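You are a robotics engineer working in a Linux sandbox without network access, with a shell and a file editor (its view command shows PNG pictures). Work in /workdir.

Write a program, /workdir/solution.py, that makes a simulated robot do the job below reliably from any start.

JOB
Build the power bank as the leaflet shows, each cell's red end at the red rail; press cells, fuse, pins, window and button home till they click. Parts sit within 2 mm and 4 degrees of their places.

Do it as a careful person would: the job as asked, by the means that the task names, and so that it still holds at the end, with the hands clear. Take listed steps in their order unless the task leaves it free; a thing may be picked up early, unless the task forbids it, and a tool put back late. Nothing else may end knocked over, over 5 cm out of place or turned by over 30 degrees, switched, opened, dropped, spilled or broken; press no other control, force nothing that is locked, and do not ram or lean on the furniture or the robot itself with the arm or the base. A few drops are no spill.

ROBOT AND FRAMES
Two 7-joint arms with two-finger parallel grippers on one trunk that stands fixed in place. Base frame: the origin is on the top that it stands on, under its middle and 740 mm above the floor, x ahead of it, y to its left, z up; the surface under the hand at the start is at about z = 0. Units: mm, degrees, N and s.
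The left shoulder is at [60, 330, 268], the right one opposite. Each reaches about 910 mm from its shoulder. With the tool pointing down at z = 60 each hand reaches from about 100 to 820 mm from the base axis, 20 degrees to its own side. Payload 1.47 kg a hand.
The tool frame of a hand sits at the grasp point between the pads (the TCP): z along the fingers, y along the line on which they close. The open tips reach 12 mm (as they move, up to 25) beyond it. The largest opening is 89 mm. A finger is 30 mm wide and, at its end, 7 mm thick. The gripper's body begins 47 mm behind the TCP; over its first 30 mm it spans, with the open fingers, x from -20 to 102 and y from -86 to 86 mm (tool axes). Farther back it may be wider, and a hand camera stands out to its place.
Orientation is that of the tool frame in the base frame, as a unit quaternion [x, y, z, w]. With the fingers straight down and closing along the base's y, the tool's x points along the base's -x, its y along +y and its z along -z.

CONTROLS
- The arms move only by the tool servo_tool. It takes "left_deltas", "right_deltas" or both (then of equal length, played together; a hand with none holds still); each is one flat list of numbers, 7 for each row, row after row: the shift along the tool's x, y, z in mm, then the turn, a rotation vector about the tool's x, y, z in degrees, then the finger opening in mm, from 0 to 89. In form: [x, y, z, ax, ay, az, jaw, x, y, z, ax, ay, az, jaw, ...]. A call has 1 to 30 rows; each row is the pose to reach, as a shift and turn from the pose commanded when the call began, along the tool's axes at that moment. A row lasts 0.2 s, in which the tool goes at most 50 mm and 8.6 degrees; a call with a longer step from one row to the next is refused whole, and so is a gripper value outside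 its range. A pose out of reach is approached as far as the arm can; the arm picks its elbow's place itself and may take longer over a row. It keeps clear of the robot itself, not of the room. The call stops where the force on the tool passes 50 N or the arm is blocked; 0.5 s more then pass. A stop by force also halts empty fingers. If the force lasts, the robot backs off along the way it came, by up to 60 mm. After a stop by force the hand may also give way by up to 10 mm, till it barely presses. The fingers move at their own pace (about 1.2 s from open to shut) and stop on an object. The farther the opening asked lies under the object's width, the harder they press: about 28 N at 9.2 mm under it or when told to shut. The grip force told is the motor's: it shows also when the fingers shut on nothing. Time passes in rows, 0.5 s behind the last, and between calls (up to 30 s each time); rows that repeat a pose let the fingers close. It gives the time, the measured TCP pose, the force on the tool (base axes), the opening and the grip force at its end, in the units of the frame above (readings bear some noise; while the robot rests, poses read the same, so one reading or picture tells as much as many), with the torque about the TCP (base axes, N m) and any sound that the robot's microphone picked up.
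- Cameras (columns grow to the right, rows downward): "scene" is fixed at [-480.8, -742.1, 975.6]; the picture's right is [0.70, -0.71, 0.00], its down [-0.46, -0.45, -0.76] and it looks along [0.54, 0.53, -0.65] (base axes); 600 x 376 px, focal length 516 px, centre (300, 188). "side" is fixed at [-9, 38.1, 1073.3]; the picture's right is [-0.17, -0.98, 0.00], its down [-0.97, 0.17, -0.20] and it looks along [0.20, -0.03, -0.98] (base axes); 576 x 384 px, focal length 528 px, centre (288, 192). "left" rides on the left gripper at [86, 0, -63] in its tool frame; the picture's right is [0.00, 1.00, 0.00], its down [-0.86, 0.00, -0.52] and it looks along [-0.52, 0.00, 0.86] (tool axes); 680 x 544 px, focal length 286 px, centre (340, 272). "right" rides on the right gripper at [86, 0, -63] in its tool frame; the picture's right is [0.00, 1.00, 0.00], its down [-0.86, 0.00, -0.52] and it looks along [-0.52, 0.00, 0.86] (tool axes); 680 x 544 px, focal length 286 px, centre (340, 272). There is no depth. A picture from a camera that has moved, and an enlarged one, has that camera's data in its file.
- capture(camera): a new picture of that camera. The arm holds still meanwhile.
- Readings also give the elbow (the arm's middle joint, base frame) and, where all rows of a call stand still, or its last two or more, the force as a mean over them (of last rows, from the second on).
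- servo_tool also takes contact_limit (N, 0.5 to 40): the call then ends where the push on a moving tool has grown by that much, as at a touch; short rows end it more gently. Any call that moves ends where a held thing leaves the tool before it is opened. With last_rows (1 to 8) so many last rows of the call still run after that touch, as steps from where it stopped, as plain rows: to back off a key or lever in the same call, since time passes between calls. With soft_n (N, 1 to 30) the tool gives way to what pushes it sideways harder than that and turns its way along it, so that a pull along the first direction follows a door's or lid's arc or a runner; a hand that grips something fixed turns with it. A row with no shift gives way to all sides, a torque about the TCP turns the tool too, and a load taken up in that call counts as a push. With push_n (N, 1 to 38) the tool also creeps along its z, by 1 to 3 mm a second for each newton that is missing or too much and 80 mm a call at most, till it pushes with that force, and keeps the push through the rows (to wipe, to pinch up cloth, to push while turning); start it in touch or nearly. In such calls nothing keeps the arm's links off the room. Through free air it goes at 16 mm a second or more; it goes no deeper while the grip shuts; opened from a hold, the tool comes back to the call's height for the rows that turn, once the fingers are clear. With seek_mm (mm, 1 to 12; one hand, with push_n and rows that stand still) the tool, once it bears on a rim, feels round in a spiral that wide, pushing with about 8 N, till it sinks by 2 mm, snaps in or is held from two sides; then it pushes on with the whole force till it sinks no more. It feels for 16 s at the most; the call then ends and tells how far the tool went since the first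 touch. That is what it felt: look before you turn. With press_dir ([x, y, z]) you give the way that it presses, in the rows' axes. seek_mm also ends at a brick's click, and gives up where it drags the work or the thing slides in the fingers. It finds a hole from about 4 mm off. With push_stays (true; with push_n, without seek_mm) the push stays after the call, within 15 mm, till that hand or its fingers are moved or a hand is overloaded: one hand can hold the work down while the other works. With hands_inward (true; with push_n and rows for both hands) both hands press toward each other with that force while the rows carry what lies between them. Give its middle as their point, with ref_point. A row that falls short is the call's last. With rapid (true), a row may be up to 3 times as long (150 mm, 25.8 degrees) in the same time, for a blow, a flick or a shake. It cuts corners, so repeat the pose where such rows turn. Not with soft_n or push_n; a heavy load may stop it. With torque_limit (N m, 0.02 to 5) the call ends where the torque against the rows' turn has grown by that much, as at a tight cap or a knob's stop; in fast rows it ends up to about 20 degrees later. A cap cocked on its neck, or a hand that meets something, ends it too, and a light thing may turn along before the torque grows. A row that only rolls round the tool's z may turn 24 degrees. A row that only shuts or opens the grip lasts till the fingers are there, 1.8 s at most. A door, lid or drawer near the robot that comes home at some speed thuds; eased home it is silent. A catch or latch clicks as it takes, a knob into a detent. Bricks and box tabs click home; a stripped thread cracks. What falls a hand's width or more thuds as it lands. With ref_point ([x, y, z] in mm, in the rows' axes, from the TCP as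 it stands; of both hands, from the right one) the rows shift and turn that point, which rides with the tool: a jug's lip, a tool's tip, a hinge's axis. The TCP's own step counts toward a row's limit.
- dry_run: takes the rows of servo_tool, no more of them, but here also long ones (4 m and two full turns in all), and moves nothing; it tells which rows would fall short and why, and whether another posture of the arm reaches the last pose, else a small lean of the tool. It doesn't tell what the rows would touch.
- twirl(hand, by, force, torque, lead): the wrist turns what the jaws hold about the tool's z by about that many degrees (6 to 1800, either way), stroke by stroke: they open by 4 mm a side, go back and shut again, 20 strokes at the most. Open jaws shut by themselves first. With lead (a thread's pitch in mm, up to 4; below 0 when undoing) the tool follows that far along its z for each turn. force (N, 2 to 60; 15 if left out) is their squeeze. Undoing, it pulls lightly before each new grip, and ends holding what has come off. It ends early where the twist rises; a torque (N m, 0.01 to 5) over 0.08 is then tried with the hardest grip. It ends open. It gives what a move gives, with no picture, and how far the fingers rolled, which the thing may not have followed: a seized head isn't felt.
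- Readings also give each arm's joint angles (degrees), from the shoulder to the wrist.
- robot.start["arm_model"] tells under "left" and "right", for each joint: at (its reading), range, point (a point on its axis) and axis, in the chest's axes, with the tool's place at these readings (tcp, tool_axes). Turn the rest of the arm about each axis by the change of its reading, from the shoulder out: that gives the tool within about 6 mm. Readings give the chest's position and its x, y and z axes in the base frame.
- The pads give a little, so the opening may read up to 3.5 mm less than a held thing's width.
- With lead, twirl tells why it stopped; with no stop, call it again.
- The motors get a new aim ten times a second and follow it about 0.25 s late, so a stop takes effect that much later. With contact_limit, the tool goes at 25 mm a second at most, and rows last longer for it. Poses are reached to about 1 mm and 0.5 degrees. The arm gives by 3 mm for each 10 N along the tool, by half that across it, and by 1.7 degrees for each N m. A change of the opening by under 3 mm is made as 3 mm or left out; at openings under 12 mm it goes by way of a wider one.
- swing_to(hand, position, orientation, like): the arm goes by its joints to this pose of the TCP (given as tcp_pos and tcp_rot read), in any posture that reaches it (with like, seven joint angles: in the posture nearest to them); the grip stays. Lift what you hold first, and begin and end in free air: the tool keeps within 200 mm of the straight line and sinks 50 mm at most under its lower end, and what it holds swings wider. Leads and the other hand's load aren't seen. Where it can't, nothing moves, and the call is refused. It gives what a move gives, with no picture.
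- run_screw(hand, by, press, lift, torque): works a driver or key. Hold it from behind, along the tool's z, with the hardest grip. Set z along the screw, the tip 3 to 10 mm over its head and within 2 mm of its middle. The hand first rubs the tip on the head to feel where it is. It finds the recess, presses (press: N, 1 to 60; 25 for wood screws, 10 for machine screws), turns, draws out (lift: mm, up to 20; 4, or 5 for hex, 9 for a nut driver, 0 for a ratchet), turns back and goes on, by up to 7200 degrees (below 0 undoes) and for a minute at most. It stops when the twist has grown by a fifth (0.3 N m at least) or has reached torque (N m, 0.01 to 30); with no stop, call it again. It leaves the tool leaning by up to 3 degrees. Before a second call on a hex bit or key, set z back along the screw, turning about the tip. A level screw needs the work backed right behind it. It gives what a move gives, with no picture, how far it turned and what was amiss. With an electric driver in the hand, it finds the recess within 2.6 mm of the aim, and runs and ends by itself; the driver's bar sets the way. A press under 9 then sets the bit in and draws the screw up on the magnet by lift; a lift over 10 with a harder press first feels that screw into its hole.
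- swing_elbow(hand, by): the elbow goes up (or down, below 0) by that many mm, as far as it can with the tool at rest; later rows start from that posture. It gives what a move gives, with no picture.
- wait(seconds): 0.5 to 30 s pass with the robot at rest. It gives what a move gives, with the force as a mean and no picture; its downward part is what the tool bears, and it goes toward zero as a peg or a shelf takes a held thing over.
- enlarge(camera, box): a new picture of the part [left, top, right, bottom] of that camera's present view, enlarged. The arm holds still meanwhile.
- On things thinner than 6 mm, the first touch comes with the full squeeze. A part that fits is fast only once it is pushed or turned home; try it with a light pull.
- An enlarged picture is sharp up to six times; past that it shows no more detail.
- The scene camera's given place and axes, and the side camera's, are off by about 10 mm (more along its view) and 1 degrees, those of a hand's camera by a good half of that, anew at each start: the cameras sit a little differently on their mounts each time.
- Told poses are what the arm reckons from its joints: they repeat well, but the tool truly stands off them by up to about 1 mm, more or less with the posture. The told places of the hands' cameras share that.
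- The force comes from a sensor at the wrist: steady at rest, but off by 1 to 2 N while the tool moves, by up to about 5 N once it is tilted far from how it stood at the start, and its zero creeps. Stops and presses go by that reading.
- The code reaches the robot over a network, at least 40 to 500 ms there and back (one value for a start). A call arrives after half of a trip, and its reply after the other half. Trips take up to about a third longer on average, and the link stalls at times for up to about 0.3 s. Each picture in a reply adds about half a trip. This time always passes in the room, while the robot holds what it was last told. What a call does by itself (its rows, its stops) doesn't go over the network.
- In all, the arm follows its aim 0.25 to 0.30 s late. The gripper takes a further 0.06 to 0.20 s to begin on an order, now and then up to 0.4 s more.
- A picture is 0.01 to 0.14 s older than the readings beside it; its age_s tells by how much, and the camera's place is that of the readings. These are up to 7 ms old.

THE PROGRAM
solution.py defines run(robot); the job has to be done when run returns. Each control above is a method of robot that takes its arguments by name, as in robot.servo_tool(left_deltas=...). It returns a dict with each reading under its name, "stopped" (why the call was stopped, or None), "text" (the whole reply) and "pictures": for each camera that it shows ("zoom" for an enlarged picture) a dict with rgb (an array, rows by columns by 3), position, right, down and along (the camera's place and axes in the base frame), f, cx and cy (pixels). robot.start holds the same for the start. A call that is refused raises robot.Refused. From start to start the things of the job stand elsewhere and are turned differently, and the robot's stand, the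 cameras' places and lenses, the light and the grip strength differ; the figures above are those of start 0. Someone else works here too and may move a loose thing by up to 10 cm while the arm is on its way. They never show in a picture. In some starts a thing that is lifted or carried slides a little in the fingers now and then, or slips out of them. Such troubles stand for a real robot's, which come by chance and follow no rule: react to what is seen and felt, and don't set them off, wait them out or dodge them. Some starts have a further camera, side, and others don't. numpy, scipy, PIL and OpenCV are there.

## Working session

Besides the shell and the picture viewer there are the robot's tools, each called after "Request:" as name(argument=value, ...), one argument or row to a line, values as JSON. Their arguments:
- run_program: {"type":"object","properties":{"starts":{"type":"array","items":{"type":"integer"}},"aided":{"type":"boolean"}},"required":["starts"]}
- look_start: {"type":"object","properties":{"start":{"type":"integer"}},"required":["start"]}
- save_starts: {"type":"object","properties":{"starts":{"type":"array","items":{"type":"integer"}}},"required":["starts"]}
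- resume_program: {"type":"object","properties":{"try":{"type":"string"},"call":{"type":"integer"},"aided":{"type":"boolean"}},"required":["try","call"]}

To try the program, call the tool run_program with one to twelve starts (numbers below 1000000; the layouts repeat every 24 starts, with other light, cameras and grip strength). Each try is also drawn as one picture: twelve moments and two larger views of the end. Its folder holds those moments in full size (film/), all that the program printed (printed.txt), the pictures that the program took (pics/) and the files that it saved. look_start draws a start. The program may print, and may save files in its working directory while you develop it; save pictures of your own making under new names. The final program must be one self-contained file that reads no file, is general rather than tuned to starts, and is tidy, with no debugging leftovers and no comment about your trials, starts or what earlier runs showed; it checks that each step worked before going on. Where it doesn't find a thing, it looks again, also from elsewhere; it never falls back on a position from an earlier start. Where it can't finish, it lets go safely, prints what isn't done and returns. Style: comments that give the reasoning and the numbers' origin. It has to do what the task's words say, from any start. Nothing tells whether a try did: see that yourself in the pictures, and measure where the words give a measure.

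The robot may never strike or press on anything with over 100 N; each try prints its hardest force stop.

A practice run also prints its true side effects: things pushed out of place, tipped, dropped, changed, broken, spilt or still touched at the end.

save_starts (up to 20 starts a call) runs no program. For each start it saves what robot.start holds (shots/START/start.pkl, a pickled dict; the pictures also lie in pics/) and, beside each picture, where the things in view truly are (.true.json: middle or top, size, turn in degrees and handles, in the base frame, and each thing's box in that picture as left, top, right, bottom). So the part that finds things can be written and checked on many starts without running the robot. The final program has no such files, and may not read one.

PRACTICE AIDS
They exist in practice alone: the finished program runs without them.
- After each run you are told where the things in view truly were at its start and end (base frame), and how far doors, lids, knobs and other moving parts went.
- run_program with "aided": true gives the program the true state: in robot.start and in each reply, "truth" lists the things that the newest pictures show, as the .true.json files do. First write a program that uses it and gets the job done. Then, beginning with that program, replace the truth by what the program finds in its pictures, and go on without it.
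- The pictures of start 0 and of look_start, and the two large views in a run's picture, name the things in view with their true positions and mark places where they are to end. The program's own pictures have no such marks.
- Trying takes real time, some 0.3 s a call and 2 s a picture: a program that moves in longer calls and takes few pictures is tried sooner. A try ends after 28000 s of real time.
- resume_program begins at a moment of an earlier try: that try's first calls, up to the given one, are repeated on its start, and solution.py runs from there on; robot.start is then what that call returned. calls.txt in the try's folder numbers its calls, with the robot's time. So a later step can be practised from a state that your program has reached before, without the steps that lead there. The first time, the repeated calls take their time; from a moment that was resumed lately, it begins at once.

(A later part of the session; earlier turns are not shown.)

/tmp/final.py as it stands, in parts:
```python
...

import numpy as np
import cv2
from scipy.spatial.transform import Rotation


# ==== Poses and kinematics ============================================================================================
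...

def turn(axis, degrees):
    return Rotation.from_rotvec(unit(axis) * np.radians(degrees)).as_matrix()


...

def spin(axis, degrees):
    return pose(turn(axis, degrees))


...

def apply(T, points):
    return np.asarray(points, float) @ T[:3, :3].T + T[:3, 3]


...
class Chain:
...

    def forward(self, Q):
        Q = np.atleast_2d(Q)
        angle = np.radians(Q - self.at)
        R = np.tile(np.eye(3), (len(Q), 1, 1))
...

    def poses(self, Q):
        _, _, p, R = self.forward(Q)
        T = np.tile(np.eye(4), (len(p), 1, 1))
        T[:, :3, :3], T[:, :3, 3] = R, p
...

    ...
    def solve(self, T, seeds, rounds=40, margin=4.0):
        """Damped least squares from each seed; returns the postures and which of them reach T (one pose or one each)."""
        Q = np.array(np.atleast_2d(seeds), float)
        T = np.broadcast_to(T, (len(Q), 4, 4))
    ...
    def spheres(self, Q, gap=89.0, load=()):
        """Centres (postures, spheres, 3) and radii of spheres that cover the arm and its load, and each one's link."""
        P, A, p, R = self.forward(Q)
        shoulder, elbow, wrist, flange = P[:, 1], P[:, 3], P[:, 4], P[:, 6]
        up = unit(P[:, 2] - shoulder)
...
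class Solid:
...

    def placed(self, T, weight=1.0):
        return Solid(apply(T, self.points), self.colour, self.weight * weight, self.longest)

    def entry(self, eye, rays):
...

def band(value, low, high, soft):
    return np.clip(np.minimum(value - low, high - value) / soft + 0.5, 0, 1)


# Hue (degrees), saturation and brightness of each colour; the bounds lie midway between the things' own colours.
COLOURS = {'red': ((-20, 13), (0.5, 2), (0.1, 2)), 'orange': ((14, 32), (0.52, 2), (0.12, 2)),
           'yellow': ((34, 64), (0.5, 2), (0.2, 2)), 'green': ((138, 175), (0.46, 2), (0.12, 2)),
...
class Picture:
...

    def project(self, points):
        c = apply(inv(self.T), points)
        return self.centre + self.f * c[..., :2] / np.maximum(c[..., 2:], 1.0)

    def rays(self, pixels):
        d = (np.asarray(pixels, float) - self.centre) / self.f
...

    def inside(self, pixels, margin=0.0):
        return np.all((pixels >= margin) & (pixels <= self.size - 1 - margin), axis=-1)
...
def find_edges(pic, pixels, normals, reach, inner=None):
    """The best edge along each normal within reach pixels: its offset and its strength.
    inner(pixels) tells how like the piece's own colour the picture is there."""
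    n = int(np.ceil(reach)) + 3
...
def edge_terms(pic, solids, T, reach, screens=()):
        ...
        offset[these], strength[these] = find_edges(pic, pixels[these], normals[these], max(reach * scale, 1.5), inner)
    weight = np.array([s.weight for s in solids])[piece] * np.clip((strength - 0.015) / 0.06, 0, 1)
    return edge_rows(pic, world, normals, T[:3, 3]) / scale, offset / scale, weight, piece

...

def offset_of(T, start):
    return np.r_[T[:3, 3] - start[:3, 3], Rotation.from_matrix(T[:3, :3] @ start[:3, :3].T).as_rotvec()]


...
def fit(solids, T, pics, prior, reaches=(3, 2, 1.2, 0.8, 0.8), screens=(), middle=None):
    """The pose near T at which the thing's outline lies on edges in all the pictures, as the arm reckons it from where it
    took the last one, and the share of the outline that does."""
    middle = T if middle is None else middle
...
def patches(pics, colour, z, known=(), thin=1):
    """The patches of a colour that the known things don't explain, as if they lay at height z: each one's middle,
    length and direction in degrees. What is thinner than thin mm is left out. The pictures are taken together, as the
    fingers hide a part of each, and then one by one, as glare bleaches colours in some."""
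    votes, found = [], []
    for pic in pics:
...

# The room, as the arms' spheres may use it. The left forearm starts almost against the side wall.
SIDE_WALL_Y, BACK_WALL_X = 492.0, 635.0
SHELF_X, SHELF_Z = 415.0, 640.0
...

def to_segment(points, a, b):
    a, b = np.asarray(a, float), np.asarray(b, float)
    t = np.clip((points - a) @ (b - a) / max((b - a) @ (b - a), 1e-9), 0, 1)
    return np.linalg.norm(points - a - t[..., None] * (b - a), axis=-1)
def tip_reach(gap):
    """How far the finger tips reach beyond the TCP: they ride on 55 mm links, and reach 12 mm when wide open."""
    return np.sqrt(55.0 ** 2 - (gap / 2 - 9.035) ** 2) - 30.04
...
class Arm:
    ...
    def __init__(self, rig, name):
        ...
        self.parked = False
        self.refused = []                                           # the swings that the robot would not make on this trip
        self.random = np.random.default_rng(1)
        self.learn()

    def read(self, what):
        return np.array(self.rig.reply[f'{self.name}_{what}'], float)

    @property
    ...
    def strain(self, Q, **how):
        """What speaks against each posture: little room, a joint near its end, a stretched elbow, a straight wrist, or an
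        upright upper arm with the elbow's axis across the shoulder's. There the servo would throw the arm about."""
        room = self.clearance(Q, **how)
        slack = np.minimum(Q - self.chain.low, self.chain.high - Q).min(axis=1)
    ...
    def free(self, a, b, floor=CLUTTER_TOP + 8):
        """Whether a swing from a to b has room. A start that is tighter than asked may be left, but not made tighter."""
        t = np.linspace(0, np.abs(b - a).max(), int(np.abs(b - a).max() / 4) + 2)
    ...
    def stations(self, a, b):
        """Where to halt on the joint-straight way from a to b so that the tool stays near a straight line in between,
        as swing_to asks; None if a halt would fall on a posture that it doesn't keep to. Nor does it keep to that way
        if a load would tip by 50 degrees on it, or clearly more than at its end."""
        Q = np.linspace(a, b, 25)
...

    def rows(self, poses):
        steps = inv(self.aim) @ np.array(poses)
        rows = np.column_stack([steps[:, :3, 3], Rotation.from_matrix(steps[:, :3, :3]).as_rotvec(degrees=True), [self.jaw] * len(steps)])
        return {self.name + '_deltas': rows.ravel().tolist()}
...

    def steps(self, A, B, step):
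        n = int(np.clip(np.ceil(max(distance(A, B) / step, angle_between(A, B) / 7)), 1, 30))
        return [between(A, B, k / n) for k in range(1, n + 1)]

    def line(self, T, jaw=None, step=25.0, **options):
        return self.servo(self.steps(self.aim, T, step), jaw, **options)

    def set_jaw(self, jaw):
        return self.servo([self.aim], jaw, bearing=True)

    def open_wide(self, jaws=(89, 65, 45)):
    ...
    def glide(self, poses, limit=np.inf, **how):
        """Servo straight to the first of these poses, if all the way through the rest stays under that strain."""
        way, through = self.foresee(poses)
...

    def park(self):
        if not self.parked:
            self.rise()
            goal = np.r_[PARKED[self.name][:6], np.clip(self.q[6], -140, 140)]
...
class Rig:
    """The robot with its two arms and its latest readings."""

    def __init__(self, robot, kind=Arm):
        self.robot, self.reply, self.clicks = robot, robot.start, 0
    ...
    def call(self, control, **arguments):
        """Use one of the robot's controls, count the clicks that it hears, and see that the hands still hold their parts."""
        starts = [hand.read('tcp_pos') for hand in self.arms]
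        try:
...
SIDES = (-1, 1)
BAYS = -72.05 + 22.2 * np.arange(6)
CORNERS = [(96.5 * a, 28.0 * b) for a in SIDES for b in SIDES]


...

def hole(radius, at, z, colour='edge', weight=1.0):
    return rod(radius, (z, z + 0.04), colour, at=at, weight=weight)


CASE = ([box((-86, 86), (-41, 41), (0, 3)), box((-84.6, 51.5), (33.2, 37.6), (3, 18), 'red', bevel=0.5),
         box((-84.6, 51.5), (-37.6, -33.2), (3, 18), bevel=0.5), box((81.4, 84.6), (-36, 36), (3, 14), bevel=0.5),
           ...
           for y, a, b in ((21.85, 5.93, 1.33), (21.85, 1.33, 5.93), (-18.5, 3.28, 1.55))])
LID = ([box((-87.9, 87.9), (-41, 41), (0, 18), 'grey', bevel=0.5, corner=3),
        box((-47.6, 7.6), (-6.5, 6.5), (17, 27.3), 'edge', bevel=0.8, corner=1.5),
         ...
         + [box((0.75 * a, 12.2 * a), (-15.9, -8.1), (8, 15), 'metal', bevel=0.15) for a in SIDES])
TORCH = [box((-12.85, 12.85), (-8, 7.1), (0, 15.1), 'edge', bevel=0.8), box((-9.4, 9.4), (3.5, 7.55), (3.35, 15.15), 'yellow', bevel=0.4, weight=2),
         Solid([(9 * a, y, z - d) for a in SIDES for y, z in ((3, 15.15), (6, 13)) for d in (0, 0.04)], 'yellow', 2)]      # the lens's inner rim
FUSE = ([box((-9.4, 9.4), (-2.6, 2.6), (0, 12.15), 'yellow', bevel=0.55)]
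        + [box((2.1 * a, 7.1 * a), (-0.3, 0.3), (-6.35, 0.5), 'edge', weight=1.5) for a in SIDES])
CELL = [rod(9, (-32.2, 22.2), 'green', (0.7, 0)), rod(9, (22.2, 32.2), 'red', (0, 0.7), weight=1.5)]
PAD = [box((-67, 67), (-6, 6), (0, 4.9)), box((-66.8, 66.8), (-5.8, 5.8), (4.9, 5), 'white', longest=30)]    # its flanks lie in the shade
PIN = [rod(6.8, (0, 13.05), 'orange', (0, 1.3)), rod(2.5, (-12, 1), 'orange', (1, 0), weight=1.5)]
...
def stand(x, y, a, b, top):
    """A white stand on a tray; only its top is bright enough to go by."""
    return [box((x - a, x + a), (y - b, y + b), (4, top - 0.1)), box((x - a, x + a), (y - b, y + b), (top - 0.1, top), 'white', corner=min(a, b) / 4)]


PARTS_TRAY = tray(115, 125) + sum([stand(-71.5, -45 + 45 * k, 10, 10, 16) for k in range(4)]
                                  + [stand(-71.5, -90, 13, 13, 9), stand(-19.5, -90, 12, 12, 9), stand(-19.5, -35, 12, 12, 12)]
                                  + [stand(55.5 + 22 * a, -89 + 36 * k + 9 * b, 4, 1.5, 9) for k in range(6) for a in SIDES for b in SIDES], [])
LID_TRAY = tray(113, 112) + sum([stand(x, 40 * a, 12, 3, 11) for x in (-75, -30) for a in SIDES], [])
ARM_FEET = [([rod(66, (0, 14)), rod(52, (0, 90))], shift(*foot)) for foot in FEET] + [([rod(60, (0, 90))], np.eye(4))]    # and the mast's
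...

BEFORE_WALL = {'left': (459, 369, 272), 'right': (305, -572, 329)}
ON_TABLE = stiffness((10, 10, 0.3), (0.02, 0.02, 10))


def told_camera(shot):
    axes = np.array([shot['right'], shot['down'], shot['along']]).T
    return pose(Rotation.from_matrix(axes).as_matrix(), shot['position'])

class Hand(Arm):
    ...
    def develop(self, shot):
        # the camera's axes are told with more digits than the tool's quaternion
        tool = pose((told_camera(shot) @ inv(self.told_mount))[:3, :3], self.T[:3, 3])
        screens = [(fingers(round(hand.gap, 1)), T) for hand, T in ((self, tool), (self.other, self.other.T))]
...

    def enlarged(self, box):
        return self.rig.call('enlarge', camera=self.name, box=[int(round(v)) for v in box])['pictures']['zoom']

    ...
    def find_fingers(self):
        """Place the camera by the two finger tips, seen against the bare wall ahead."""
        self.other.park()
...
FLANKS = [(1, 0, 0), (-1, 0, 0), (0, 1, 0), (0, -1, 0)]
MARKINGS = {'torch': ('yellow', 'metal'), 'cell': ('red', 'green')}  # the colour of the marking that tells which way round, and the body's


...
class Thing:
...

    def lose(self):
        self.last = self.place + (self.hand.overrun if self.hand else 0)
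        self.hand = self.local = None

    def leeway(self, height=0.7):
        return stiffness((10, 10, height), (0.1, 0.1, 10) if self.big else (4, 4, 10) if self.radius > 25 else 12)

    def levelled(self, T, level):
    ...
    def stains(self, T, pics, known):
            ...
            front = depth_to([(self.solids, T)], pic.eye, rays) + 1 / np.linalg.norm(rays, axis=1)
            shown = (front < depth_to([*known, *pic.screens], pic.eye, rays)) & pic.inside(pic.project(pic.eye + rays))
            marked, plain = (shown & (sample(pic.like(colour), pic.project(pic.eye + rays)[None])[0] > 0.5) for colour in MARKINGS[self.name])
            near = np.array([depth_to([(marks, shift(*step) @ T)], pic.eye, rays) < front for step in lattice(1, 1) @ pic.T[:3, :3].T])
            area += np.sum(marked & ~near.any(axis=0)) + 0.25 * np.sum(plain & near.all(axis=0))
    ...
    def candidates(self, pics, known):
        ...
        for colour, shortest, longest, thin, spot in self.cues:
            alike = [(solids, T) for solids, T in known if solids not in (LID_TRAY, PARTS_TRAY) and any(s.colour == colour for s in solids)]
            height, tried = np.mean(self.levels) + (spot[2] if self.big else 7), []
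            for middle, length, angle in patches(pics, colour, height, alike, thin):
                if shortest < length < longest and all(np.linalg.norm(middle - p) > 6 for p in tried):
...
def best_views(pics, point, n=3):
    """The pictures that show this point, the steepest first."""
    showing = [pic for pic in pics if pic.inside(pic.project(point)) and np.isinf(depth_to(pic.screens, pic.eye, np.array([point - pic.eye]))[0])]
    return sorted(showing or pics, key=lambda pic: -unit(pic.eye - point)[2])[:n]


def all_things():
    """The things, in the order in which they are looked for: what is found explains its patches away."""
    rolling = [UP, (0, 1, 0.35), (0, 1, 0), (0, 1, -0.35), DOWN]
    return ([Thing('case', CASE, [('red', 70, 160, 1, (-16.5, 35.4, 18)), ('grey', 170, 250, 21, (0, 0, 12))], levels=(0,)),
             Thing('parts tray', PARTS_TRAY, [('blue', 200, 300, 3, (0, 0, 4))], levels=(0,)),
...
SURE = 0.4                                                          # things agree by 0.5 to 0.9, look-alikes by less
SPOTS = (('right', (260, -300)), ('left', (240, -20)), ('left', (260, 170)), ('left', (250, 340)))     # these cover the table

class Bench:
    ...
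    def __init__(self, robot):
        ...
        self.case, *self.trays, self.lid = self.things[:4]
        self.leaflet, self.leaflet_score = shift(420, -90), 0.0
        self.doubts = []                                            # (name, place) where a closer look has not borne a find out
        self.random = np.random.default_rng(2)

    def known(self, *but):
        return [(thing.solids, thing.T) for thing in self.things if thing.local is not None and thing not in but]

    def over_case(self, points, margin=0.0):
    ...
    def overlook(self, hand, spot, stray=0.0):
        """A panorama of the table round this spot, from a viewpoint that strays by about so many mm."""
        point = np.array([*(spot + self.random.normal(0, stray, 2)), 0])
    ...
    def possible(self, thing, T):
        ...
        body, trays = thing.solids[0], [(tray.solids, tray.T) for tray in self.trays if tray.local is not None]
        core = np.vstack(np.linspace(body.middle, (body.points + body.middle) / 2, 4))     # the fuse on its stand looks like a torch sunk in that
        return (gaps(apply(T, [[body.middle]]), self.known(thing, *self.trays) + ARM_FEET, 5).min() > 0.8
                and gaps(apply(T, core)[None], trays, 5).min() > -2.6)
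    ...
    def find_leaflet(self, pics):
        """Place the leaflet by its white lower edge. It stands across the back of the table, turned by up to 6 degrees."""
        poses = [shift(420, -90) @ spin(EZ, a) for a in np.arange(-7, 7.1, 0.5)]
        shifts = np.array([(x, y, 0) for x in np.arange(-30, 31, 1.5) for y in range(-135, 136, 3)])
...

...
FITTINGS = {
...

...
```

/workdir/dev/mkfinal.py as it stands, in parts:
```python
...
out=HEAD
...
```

```bash
cd /workdir/dev; cp /tmp/final.py /tmp/final0.py; cat > head.txt <<'E'
"""Builds the power bank in the leaflet's order: board, torch, fuse, six cells, two pads, lid, four pins, window, button.

The fixed cameras are off by 10 mm and the parts' homes leave about 1 mm of play, so everything is measured with the
hands' cameras, by fitting the things' outlines to the edges in the pictures:
  1. Each camera's place on its hand is found, by its own fingers and by the case seen from all round.
  2. The table is surveyed for the case, the trays, the leaflet and the parts.
  3. Each part is looked at closely just before it is taken, as it may have been moved. It is taken by a grasp that also
     suits its home; if there is none, it goes by way of the other hand or of a free spot on the table.
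  4. Over its home, the part and the case are seen in one picture, so that the arm's own errors drop out. The part is set
     in, pressed till it clicks if it is of that kind, and seen at its place before the next one has its turn.
A step that doesn't work raises Failed. Then the hands are emptied, things are looked for anew, and the work goes on.

Units are mm, degrees and N. A pose is a 4 x 4 matrix, in the base frame unless told otherwise; a posture is an arm's
seven joint angles. Merits run from 0 to 1. Costs only weigh choices against each other: a plain grasp costs about 10,
and inf means that it can't be done.
"""
E
cat > /tmp/e2.py <<'E'
from ed import *
sub('kin.py',
"import numpy as np\nimport cv2\nfrom scipy.spatial.transform","import cv2\nimport numpy as np\nfrom scipy.spatial import ConvexHull\nfrom scipy.spatial.transform",
"def turn(axis, degrees):\n","def turn(axis, degrees):\n    \"\"\"A turn about an axis, as a 3 x 3 matrix.\"\"\"\n",
"def spin(axis, degrees):\n","def spin(axis, degrees):\n    \"\"\"A turn about an axis, as a pose.\"\"\"\n",
"def apply(T, points):\n","def apply(T, points):\n    \"\"\"Where these points of a frame lie if it has the pose T.\"\"\"\n",
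"    def forward(self, Q):\n","    def forward(self, Q):\n        \"\"\"For each posture: a point on each joint's axis, those axes, the TCP and the tool's axes.\"\"\"\n",
"    def poses(self, Q):\n","    def poses(self, Q):\n        \"\"\"The tool's pose in each posture.\"\"\"\n",
'''        """Damped least squares from each seed; returns the postures and which of them reach T (one pose or one each)."""''',
'''        """Damped least squares from each seed; returns the postures and which of them reach T (one pose or one each)
        to within 1 mm, as the arm itself does. Steps are cut to 25 degrees, beyond which the linear guess is no good."""''',
'''        """Centres (postures, spheres, 3) and radii of spheres that cover the arm and its load, and each one's link."""''',
'''        """Centres (postures, spheres, 3) and radii of spheres that cover the arm and its load, and each one's link.
        A row of the table is a link, two ends, a radius and a number of spheres. The arm's sizes are as the fixed cameras
        show them; links 7 and 8 are the gripper with its camera, and the fingers."""''')
sub('vis.py',
"from scipy.spatial import ConvexHull\n\n\n","\n",
"    def placed(self, T, weight=1.0):\n","    def placed(self, T, weight=1.0):\n        \"\"\"A copy at the pose T, with its weight scaled.\"\"\"\n",
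"def band(value, low, high, soft):\n","def band(value, low, high, soft):\n    \"\"\"1 between the bounds and 0 outside, with ramps of that width.\"\"\"\n",
"# Hue (degrees), saturation and brightness of each colour; the bounds lie midway between the things' own colours.\n",
"# Hue (degrees), saturation and brightness of each colour. The bounds lie midway between the things' own colours, which\n# leaves most room for the light and the cameras' casts. Pieces of the colour 'edge' are known by their contrast alone.\n",
"    def project(self, points):\n","    def project(self, points):\n        \"\"\"The pixels at which these points show.\"\"\"\n",
'''    """The best edge along each normal within reach pixels: its offset and its strength.
    inner(pixels) tells how like the piece's own colour the picture is there."""''',
'''    """The best edge along each normal within reach pixels: its offset and its strength. inner(pixels) tells how like
    the piece's own colour the picture is there. A step of 0.12 is a plain edge; beyond that, strength counts for little,
    or every shadow's border would draw the fit away."""''',
'''    weight = np.array([s.weight for s in solids])[piece] * np.clip((strength - 0.015) / 0.06, 0, 1)
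''','''    weight = np.array([s.weight for s in solids])[piece] * np.clip((strength - 0.015) / 0.06, 0, 1)    # 0.015: the grain
''',
"def offset_of(T, start):\n","def offset_of(T, start):\n    \"\"\"The change, as moved takes it, that leads from start to T.\"\"\"\n",
'''    took the last one, and the share of the outline that does."""''',
'''    took the last one, and the share of the outline that does, to 0.25 mm and 0.6 pixels. Edges are sought within each of
    the reaches (mm) in turn. prior: how firmly the thing is held to the pose middle, which is T unless given."""''',
'''    length and direction in degrees. What is thinner than thin mm is left out. The pictures are taken together, as the
    fingers hide a part of each, and then one by one, as glare bleaches colours in some."""''',
'''    length and direction in degrees. What is thinner than thin mm is left out. The pictures are taken together, as the
    fingers hide a part of each, and then one by one, as glare bleaches colours in some. A pixel votes for the colour from
    115 of 255 on, and the more the steeper it is seen."""''')
between('vis.py',"    def rays(self, pixels):","    def inside(","")
sub('arm.py',
"# The room, as the arms' spheres may use it. The left forearm starts almost against the side wall.\n",
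"# The room, as the arms' spheres may use it; its fixed pieces are placed as the cameras show them. The leaflet's bounds\n# take in all the places where it may stand.\n",
"def to_segment(points, a, b):\n","def to_segment(points, a, b):\n    \"\"\"How far each point is from the straight line between a and b.\"\"\"\n",
'''    """How far the finger tips reach beyond the TCP: they ride on 55 mm links, and reach 12 mm when wide open."""''',
'''    """How far the finger tips reach beyond the TCP: they ride on 55 mm links, from 12 mm when wide open to 25 at most."""''',
'''        self.refused = []                                           # the swings that the robot would not make on this trip
''','''        self.refused = []                                           # the swings that the robot would not make on this trip
        self.known = None                                           # postures from which to seek others
''',
"    def read(self, what):\n","    def read(self, what):\n        \"\"\"This arm's latest reading of that name.\"\"\"\n",
'''        upright upper arm with the elbow's axis across the shoulder's. There the servo would throw the arm about."""''',
'''        upright upper arm with the elbow's axis across the shoulder's. There the servo would throw the arm about.
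        Under 8 mm of room it is ruled out, as the arm's model is only good to 6."""''',
'''        """Whether a swing from a to b has room. A start that is tighter than asked may be left, but not made tighter."""''',
'''        """Whether a swing from a to b has room: 14 mm, and 5 if it strays. A start that is tighter than that may be left,
        but not made tighter."""''',
'''        as swing_to asks; None if a halt would fall on a posture that it doesn't keep to. Nor does it keep to that way
        if a load would tip by 50 degrees on it, or clearly more than at its end."""''',
'''        as swing_to asks (150 mm aside and 30 down, for its 200 and 50); None if a halt would fall on a posture that it
        doesn't keep to. Nor does it keep to that way if a load would tip by 50 degrees on it, or clearly more than at its end."""''',
"    def rows(self, poses):\n","    def rows(self, poses):\n        \"\"\"These poses as the argument that servo_tool and dry_run take.\"\"\"\n",
"    def steps(self, A, B, step):\n","    def steps(self, A, B, step):\n        \"\"\"Poses along the straight way from A to B: a call has 30 rows at most, and a row turns by under 8.6 degrees.\"\"\"\n",
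"    def line(self, T, jaw=None, step=25.0, **options):\n","    def line(self, T, jaw=None, step=25.0, **options):\n        \"\"\"Go straight to T, by so many mm a row.\"\"\"\n",
"    def set_jaw(self, jaw):\n","    def set_jaw(self, jaw):\n        \"\"\"Move the fingers alone; such a row lasts till they are there.\"\"\"\n",
'''        """Servo straight to the first of these poses, if all the way through the rest stays under that strain."""''',
'''        """Servo straight to the first of these poses, if all the way through the rest stays under that strain; whether it
        did. Where the room is under 28 mm, the robot is asked first."""''',
"    def park(self):\n","    def park(self):\n        \"\"\"Take the arm out of the other one's way.\"\"\"\n",
"    def __init__(self, robot, kind=Arm):","    def __init__(self, robot, kind):",
'''    """The robot with its two arms and its latest readings."""''','''    """The robot with its two arms, which are of that kind, and its latest readings."""''',
'''        """Use one of the robot's controls, count the clicks that it hears, and see that the hands still hold their parts."""''',
'''        """Use one of the robot's controls, count the clicks that it hears, and see that the hands still hold their parts.
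        Fingers that have come to the opening asked are empty. A stop lags, so a part fell up to 35 mm before it."""''',
"        if control == 'dry_run': return reply  #DEV\n","        if control == 'dry_run':\n            return reply\n")
sub('shapes.py',
'''def hole(radius, at, z, colour='edge', weight=1.0):
''','''def hole(radius, at, z, colour='edge', weight=1.0):
    """A round opening in a level face."""
''',
"BAYS = -72.05 + 22.2 * np.arange(6)\n","BAYS = -72.05 + 22.2 * np.arange(6)                                 # the cells' axes\n",
"CORNERS = [(96.5 * a, 28.0 * b) for a in SIDES for b in SIDES]\n","CORNERS = [(96.5 * a, 28.0 * b) for a in SIDES for b in SIDES]      # the pins' holes\n",
"CASE = ([box((-86, 86)","# Floor, red and black rail, fuse holder, the pockets' walls, shell, ribs, posts, and the + and - signs.\nCASE = ([box((-86, 86)",
"LID = ([box((-87.9","# Shell, handle, the openings for window and button, and the ears for the pins.\nLID = ([box((-87.9",
'''TORCH = [box((-12.85, 12.85), (-8, 7.1), (0, 15.1), 'edge', bevel=0.8), box((-9.4, 9.4), (3.5, 7.55), (3.35, 15.15), 'yellow', bevel=0.4, weight=2),
         Solid([(9 * a, y, z - d) for a in SIDES for y, z in ((3, 15.15), (6, 13)) for d in (0, 0.04)], 'yellow', 2)]      # the lens's inner rim
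''','''TORCH = [box((-12.85, 12.85), (-8, 7.1), (0, 15.1), 'edge', bevel=0.8),
         box((-9.4, 9.4), (3.5, 7.55), (3.35, 15.15), 'yellow', bevel=0.4, weight=2),                      # the lens, and its inner rim
         Solid([(9 * a, y, z - d) for a in SIDES for y, z in ((3, 15.15), (6, 13)) for d in (0, 0.04)], 'yellow', 2)]
''',
"PAD = [box((-67, 67), (-6, 6), (0, 4.9)), box((-66.8, 66.8), (-5.8, 5.8), (4.9, 5), 'white', longest=30)]    # its flanks lie in the shade",
"PAD = [box((-67, 67), (-6, 6), (0, 4.9)), box((-66.8, 66.8), (-5.8, 5.8), (4.9, 5), 'white', longest=30)]  # its flanks lie in the shade",
'''    return [box((x - a, x + a), (y - b, y + b), (4, top - 0.1)), box((x - a, x + a), (y - b, y + b), (top - 0.1, top), 'white', corner=min(a, b) / 4)]
''','''    sides = (x - a, x + a), (y - b, y + b)
    return [box(*sides, (4, top - 0.1)), box(*sides, (top - 0.1, top), 'white', corner=min(a, b) / 4)]
''',
'''PARTS_TRAY = tray(115, 125) + sum([stand(-71.5, -45 + 45 * k, 10, 10, 16) for k in range(4)]
                                  + [stand(-71.5, -90, 13, 13, 9), stand(-19.5, -90, 12, 12, 9), stand(-19.5, -35, 12, 12, 12)]
                                  + [stand(55.5 + 22 * a, -89 + 36 * k + 9 * b, 4, 1.5, 9) for k in range(6) for a in SIDES for b in SIDES], [])
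''','''PARTS_TRAY = sum([stand(-71.5, -45 + 45 * k, 10, 10, 16) for k in range(4)]
                 + [stand(-71.5, -90, 13, 13, 9), stand(-19.5, -90, 12, 12, 9), stand(-19.5, -35, 12, 12, 12)]
                 + [stand(55.5 + 22 * a, -89 + 36 * k + 9 * b, 4, 1.5, 9) for k in range(6) for a in SIDES for b in SIDES], tray(115, 125))
''',
"LID_TRAY = tray(113, 112) + sum([stand(x, 40 * a, 12, 3, 11) for x in (-75, -30) for a in SIDES], [])","LID_TRAY = sum([stand(x, 40 * a, 12, 3, 11) for x in (-75, -30) for a in SIDES], tray(113, 112))")
sub('eye.py',
"BEFORE_WALL = {'left': (459, 369, 272), 'right': (305, -572, 329)}\nON_TABLE = stiffness((10, 10, 0.3), (0.02, 0.02, 10))\n",
"BEFORE_WALL = {'left': (459, 369, 272), 'right': (305, -572, 329)}   # where each hand's camera sees its fingers against a bare wall\n"
"ON_TABLE = stiffness((10, 10, 0.3), (0.02, 0.02, 10))                # a thing that stands flat on the table, anywhere near\n",
"def told_camera(shot):\n","def told_camera(shot):\n    \"\"\"The camera's pose as the robot tells it.\"\"\"\n",
'''        # the camera's axes are told with more digits than the tool's quaternion
''','''        """The robot's picture as a Picture. The camera's axes are told with more digits than the tool's quaternion."""
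''',
"    def enlarged(self, box):\n        return self.rig.call('enlarge', camera=self.name, box=[int(round(v)) for v in box])",
"    def enlarged(self, bounds):\n        return self.rig.call('enlarge', camera=self.name, box=[int(round(v)) for v in bounds])",
'''        """Place the camera by the two finger tips, seen against the bare wall ahead."""''',
'''        """Place the camera by the two finger tips, wide open and nearly shut. They are first sought within 14 mm, twice
        the error told for the camera."""''')
sub('find.py',
"MARKINGS = {'torch': ('yellow', 'metal'), 'cell': ('red', 'green')}  # the colour of the marking that tells which way round, and the body's\n",
"# The colour of the marking that tells which way round a part is, and that of its body.\nMARKINGS = {'torch': ('yellow', 'metal'), 'cell': ('red', 'green')}\n",
"    def lose(self):\n","    def lose(self):\n        \"\"\"Forget its pose, but not where to look for it.\"\"\"\n",
"    def leeway(self, height=0.7):\n","    def leeway(self, height=0.7):\n        \"\"\"How far a fit may take it from a rough pose: the larger it is, the flatter it lies.\"\"\"\n",
'''            marked, plain = (shown & (sample(pic.like(colour), pic.project(pic.eye + rays)[None])[0] > 0.5) for colour in MARKINGS[self.name])
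''','''            marked, plain = (shown & (sample(pic.like(colour), pixels[None])[0] > 0.5) for colour in MARKINGS[self.name])
''',
'''            shown = (front < depth_to([*known, *pic.screens], pic.eye, rays)) & pic.inside(pic.project(pic.eye + rays))
''','''            pixels = pic.project(pic.eye + rays)
            shown = (front < depth_to([*known, *pic.screens], pic.eye, rays)) & pic.inside(pixels)
''',
'''            alike = [(solids, T) for solids, T in known if solids not in (LID_TRAY, PARTS_TRAY) and any(s.colour == colour for s in solids)]
''','''            alike = [(solids, T) for solids, T in known
                     if solids not in (LID_TRAY, PARTS_TRAY) and any(s.colour == colour for s in solids)]
''',
'''    showing = [pic for pic in pics if pic.inside(pic.project(point)) and np.isinf(depth_to(pic.screens, pic.eye, np.array([point - pic.eye]))[0])]
''','''    showing = [pic for pic in pics
               if pic.inside(pic.project(point)) and np.isinf(depth_to(pic.screens, pic.eye, np.array([point - pic.eye]))[0])]
''',
'''    """The things, in the order in which they are looked for: what is found explains its patches away."""
    rolling = [UP, (0, 1, 0.35), (0, 1, 0), (0, 1, -0.35), DOWN]
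''','''    """The things, in the order in which they are looked for: what is found explains its patches away. The cues' lengths
    bracket the pieces' own sizes, and the levels are those of the table, the trays' floors and their stands."""
    rolling = [UP, (0, 1, 0.35), (0, 1, 0), (0, 1, -0.35), DOWN]    # on its side, a thing with a head leans by 20 degrees
''',
"        self.leaflet, self.leaflet_score = shift(420, -90), 0.0\n","        self.leaflet, self.leaflet_score = LEAFLET_ABOUT, 0.0\n",
"        poses = [shift(420, -90) @ spin(EZ, a) for a in np.arange(-7, 7.1, 0.5)]\n","        poses = [LEAFLET_ABOUT @ spin(EZ, a) for a in np.arange(-7, 7.1, 0.5)]\n",
"SPOTS = (('right'","LEAFLET_ABOUT = shift(420, -90)                                     # the middle of the table's back edge, where the leaflet is sought\nSPOTS = (('right'",
"    def known(self, *but):\n","    def known(self, *but):\n        \"\"\"The things whose poses are known, but for these, as (solids, pose).\"\"\"\n",
'''        """A panorama of the table round this spot, from a viewpoint that strays by about so many mm."""''',
'''        """A panorama of the table round this spot, from a viewpoint that strays by about so many mm. From 270 mm it shows
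        two pixels a mm, enough for the smallest part."""''',
'''        core = np.vstack(np.linspace(body.middle, (body.points + body.middle) / 2, 4))     # the fuse on its stand looks like a torch sunk in that
''','''        # The fuse on its stand looks like a torch that is sunk in that stand, so the body's core must not be deep in one.
        core = np.vstack(np.linspace(body.middle, (body.points + body.middle) / 2, 4))
''',
'''                    lost.pop().put(T)
                    continue
                print('  not', name, round(score, 2), T is not None and T[:3, 3]) if score > 0.3 else 0  #DEV
''','''                    lost.pop().put(T)
''',
'''        """Look in the pictures for those of these things that are lost; harder for those of the wanted name."""''',
'''        """Look in the pictures for those of these things that are lost; harder for those of the wanted name, as a closer
        look will follow, and for the trays, which their parts hide. Each vain look at a place counts against it."""''',
'''        """Two close pictures of what lies within reach of this place, from sides at least 30 degrees apart."""''',
'''        """Two close pictures of what lies within reach of this place, from sides at least 30 degrees apart. The left arm
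        has more room, so it looks at all but the table's right end."""''',
'''                T, share = fit(thing.solids, thing.T, pics, stiffness((2, 2, 0.5), (0.05, 0.05, 0.5) if thing.big else 5), screens=self.known(thing))
''','''                prior = stiffness((2, 2, 0.5), (0.05, 0.05, 0.5) if thing.big else 5)
                T, share = fit(thing.solids, thing.T, pics, prior, screens=self.known(thing))
''',
'''        """Look closely for a lost part round this place; whether it is there."""''',
'''        """Look closely for a lost part round this place, as far as it may have bounced; whether it is there."""''')
sub('grip.py',
"# top: the height of the face on which it is pressed till it clicks; None if it is only laid in.\n",
"# top: the height of the face on which it is pressed till it clicks; None if it is only laid in.\n"
"# All lengths follow from the shapes. The forces are what the pads can pass on before the part slides between them.\n",
'''def crowding(tools, width, things):''','''def crowding(tools, width, things):''',
'''    """How far inside the pads' outline these points of the tool's middle plane lie."""''',
'''    """How far inside the pads' outline, as fingers gives it, these points of the tool's middle plane lie."""''',
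'''    """The grasps that a part offers: for each grip the approaches all round, 15 degrees apart, the camera on either side."""''',
'''    """The grasps that a part offers: for each grip the approaches all round, 15 degrees apart, the camera on either side.
    They cost more the shallower they are, the farther off the pads' middle, and the longer the lever of the part's weight."""''',
'''    """Grasps from any side on a part as it lies. The fingers straddle as much of it as is in their way."""''',
'''    """Grasps from any side on a part as it lies, drawn at random. The fingers straddle as much of it as is in their way."""''',
'''        widths = 2 * np.ceil((high - low) / 2) * (inner_low - low < 1.5) * (high - inner_high < 1.5)      # the pads' rims would squirt it out
''','''        square = (inner_low - low < 1.5) & (high - inner_high < 1.5)                       # else the pads' rims would squirt it out
        widths = 2 * np.ceil((high - low) / 2) * square
''',
'''    """The grasps on a part at pose T; None if the hand has no room or leans by more than steepest degrees."""''',
'''    """The grasps on a part at pose T; None if the hand has no room or leans by more than steepest degrees. Those limits
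    let a part be turned over in quarter turns, taken and set down at 45 degrees either way."""''',
'''    """The way to set a part down at base @ seat by these grasps, each let go as low as the fingers allow, or None."""''',
'''    """The way to set a part down at base @ seat by these grasps, or None. Each lets go as low as the fingers allow, from
    drop mm at most, at that cost for each mm."""''',
'''    side with its camera below."""''','''    side with its camera below, both to within 10 degrees."""''',
'''    """How far short of each of these poses the shut hand, coming in along that direction, touches the part at T; inf if
    it passes by."""''','''    """How far short of each of these poses the shut hand, coming in along that direction, touches the part at T; inf if
    it passes by. From 40 mm out, it goes on by the gap that is left, again and again."""''',
'''    """Poses in which the shut finger tips rest on top of a part, and their costs. A round part may roll rather than come along."""''',
'''    """Poses in which the shut finger tips rest on top of a part, and their costs. A round part may roll rather than
    come along."""''',
'''    changes = [shift(*1.5 * a * across) for a in SIDES] + [shift(z=-1.5)] + [shift(*body) @ spin(EZ, 12 * a) @ shift(*-body) for a in SIDES]
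''','''    changes = [shift(*1.5 * a * across) for a in SIDES] + [shift(z=-1.5)]
    changes += [shift(*body) @ spin(EZ, 12 * a) @ shift(*-body) for a in SIDES]
''',
'''    """Spheres that cover a held part, in the tool frame."""''','''    """Spheres that cover a held part, in the tool frame: one for each piece as large as the lid's half width."""''')
E
PYTHONPATH=$PYTHONPATH:. python3 /tmp/e2.py; cd ..; python3 dev/mkfinal.py /tmp/final.py; python3 dev/lint.py /tmp/final.py; grep -n "rays(" dev/{vis,eye,find,job,grip}.py
```

```text
lines 2625 long [(1440, 144), (1544, 147), (1661, 143), (2022, 143), (2141, 155), (2226, 142), (2268, 142), (2286, 145), (2382, 146), (2443, 154), (2486, 145)]
unused ['_']
undefined set()
no doc ['unit', 'pose', 'shift', 'inv', 'distance', 'angle_between', 'run', 'pose_of', 'eye', 'inside', 'T', 'q', 'gap', 'enlarged', 'T', 'place', 'rim', 'let_go', 'hand_over', 'build', 'direct', 'judged', 'tool']
unused local meetings {'taker'}
self attrs never set set()
```

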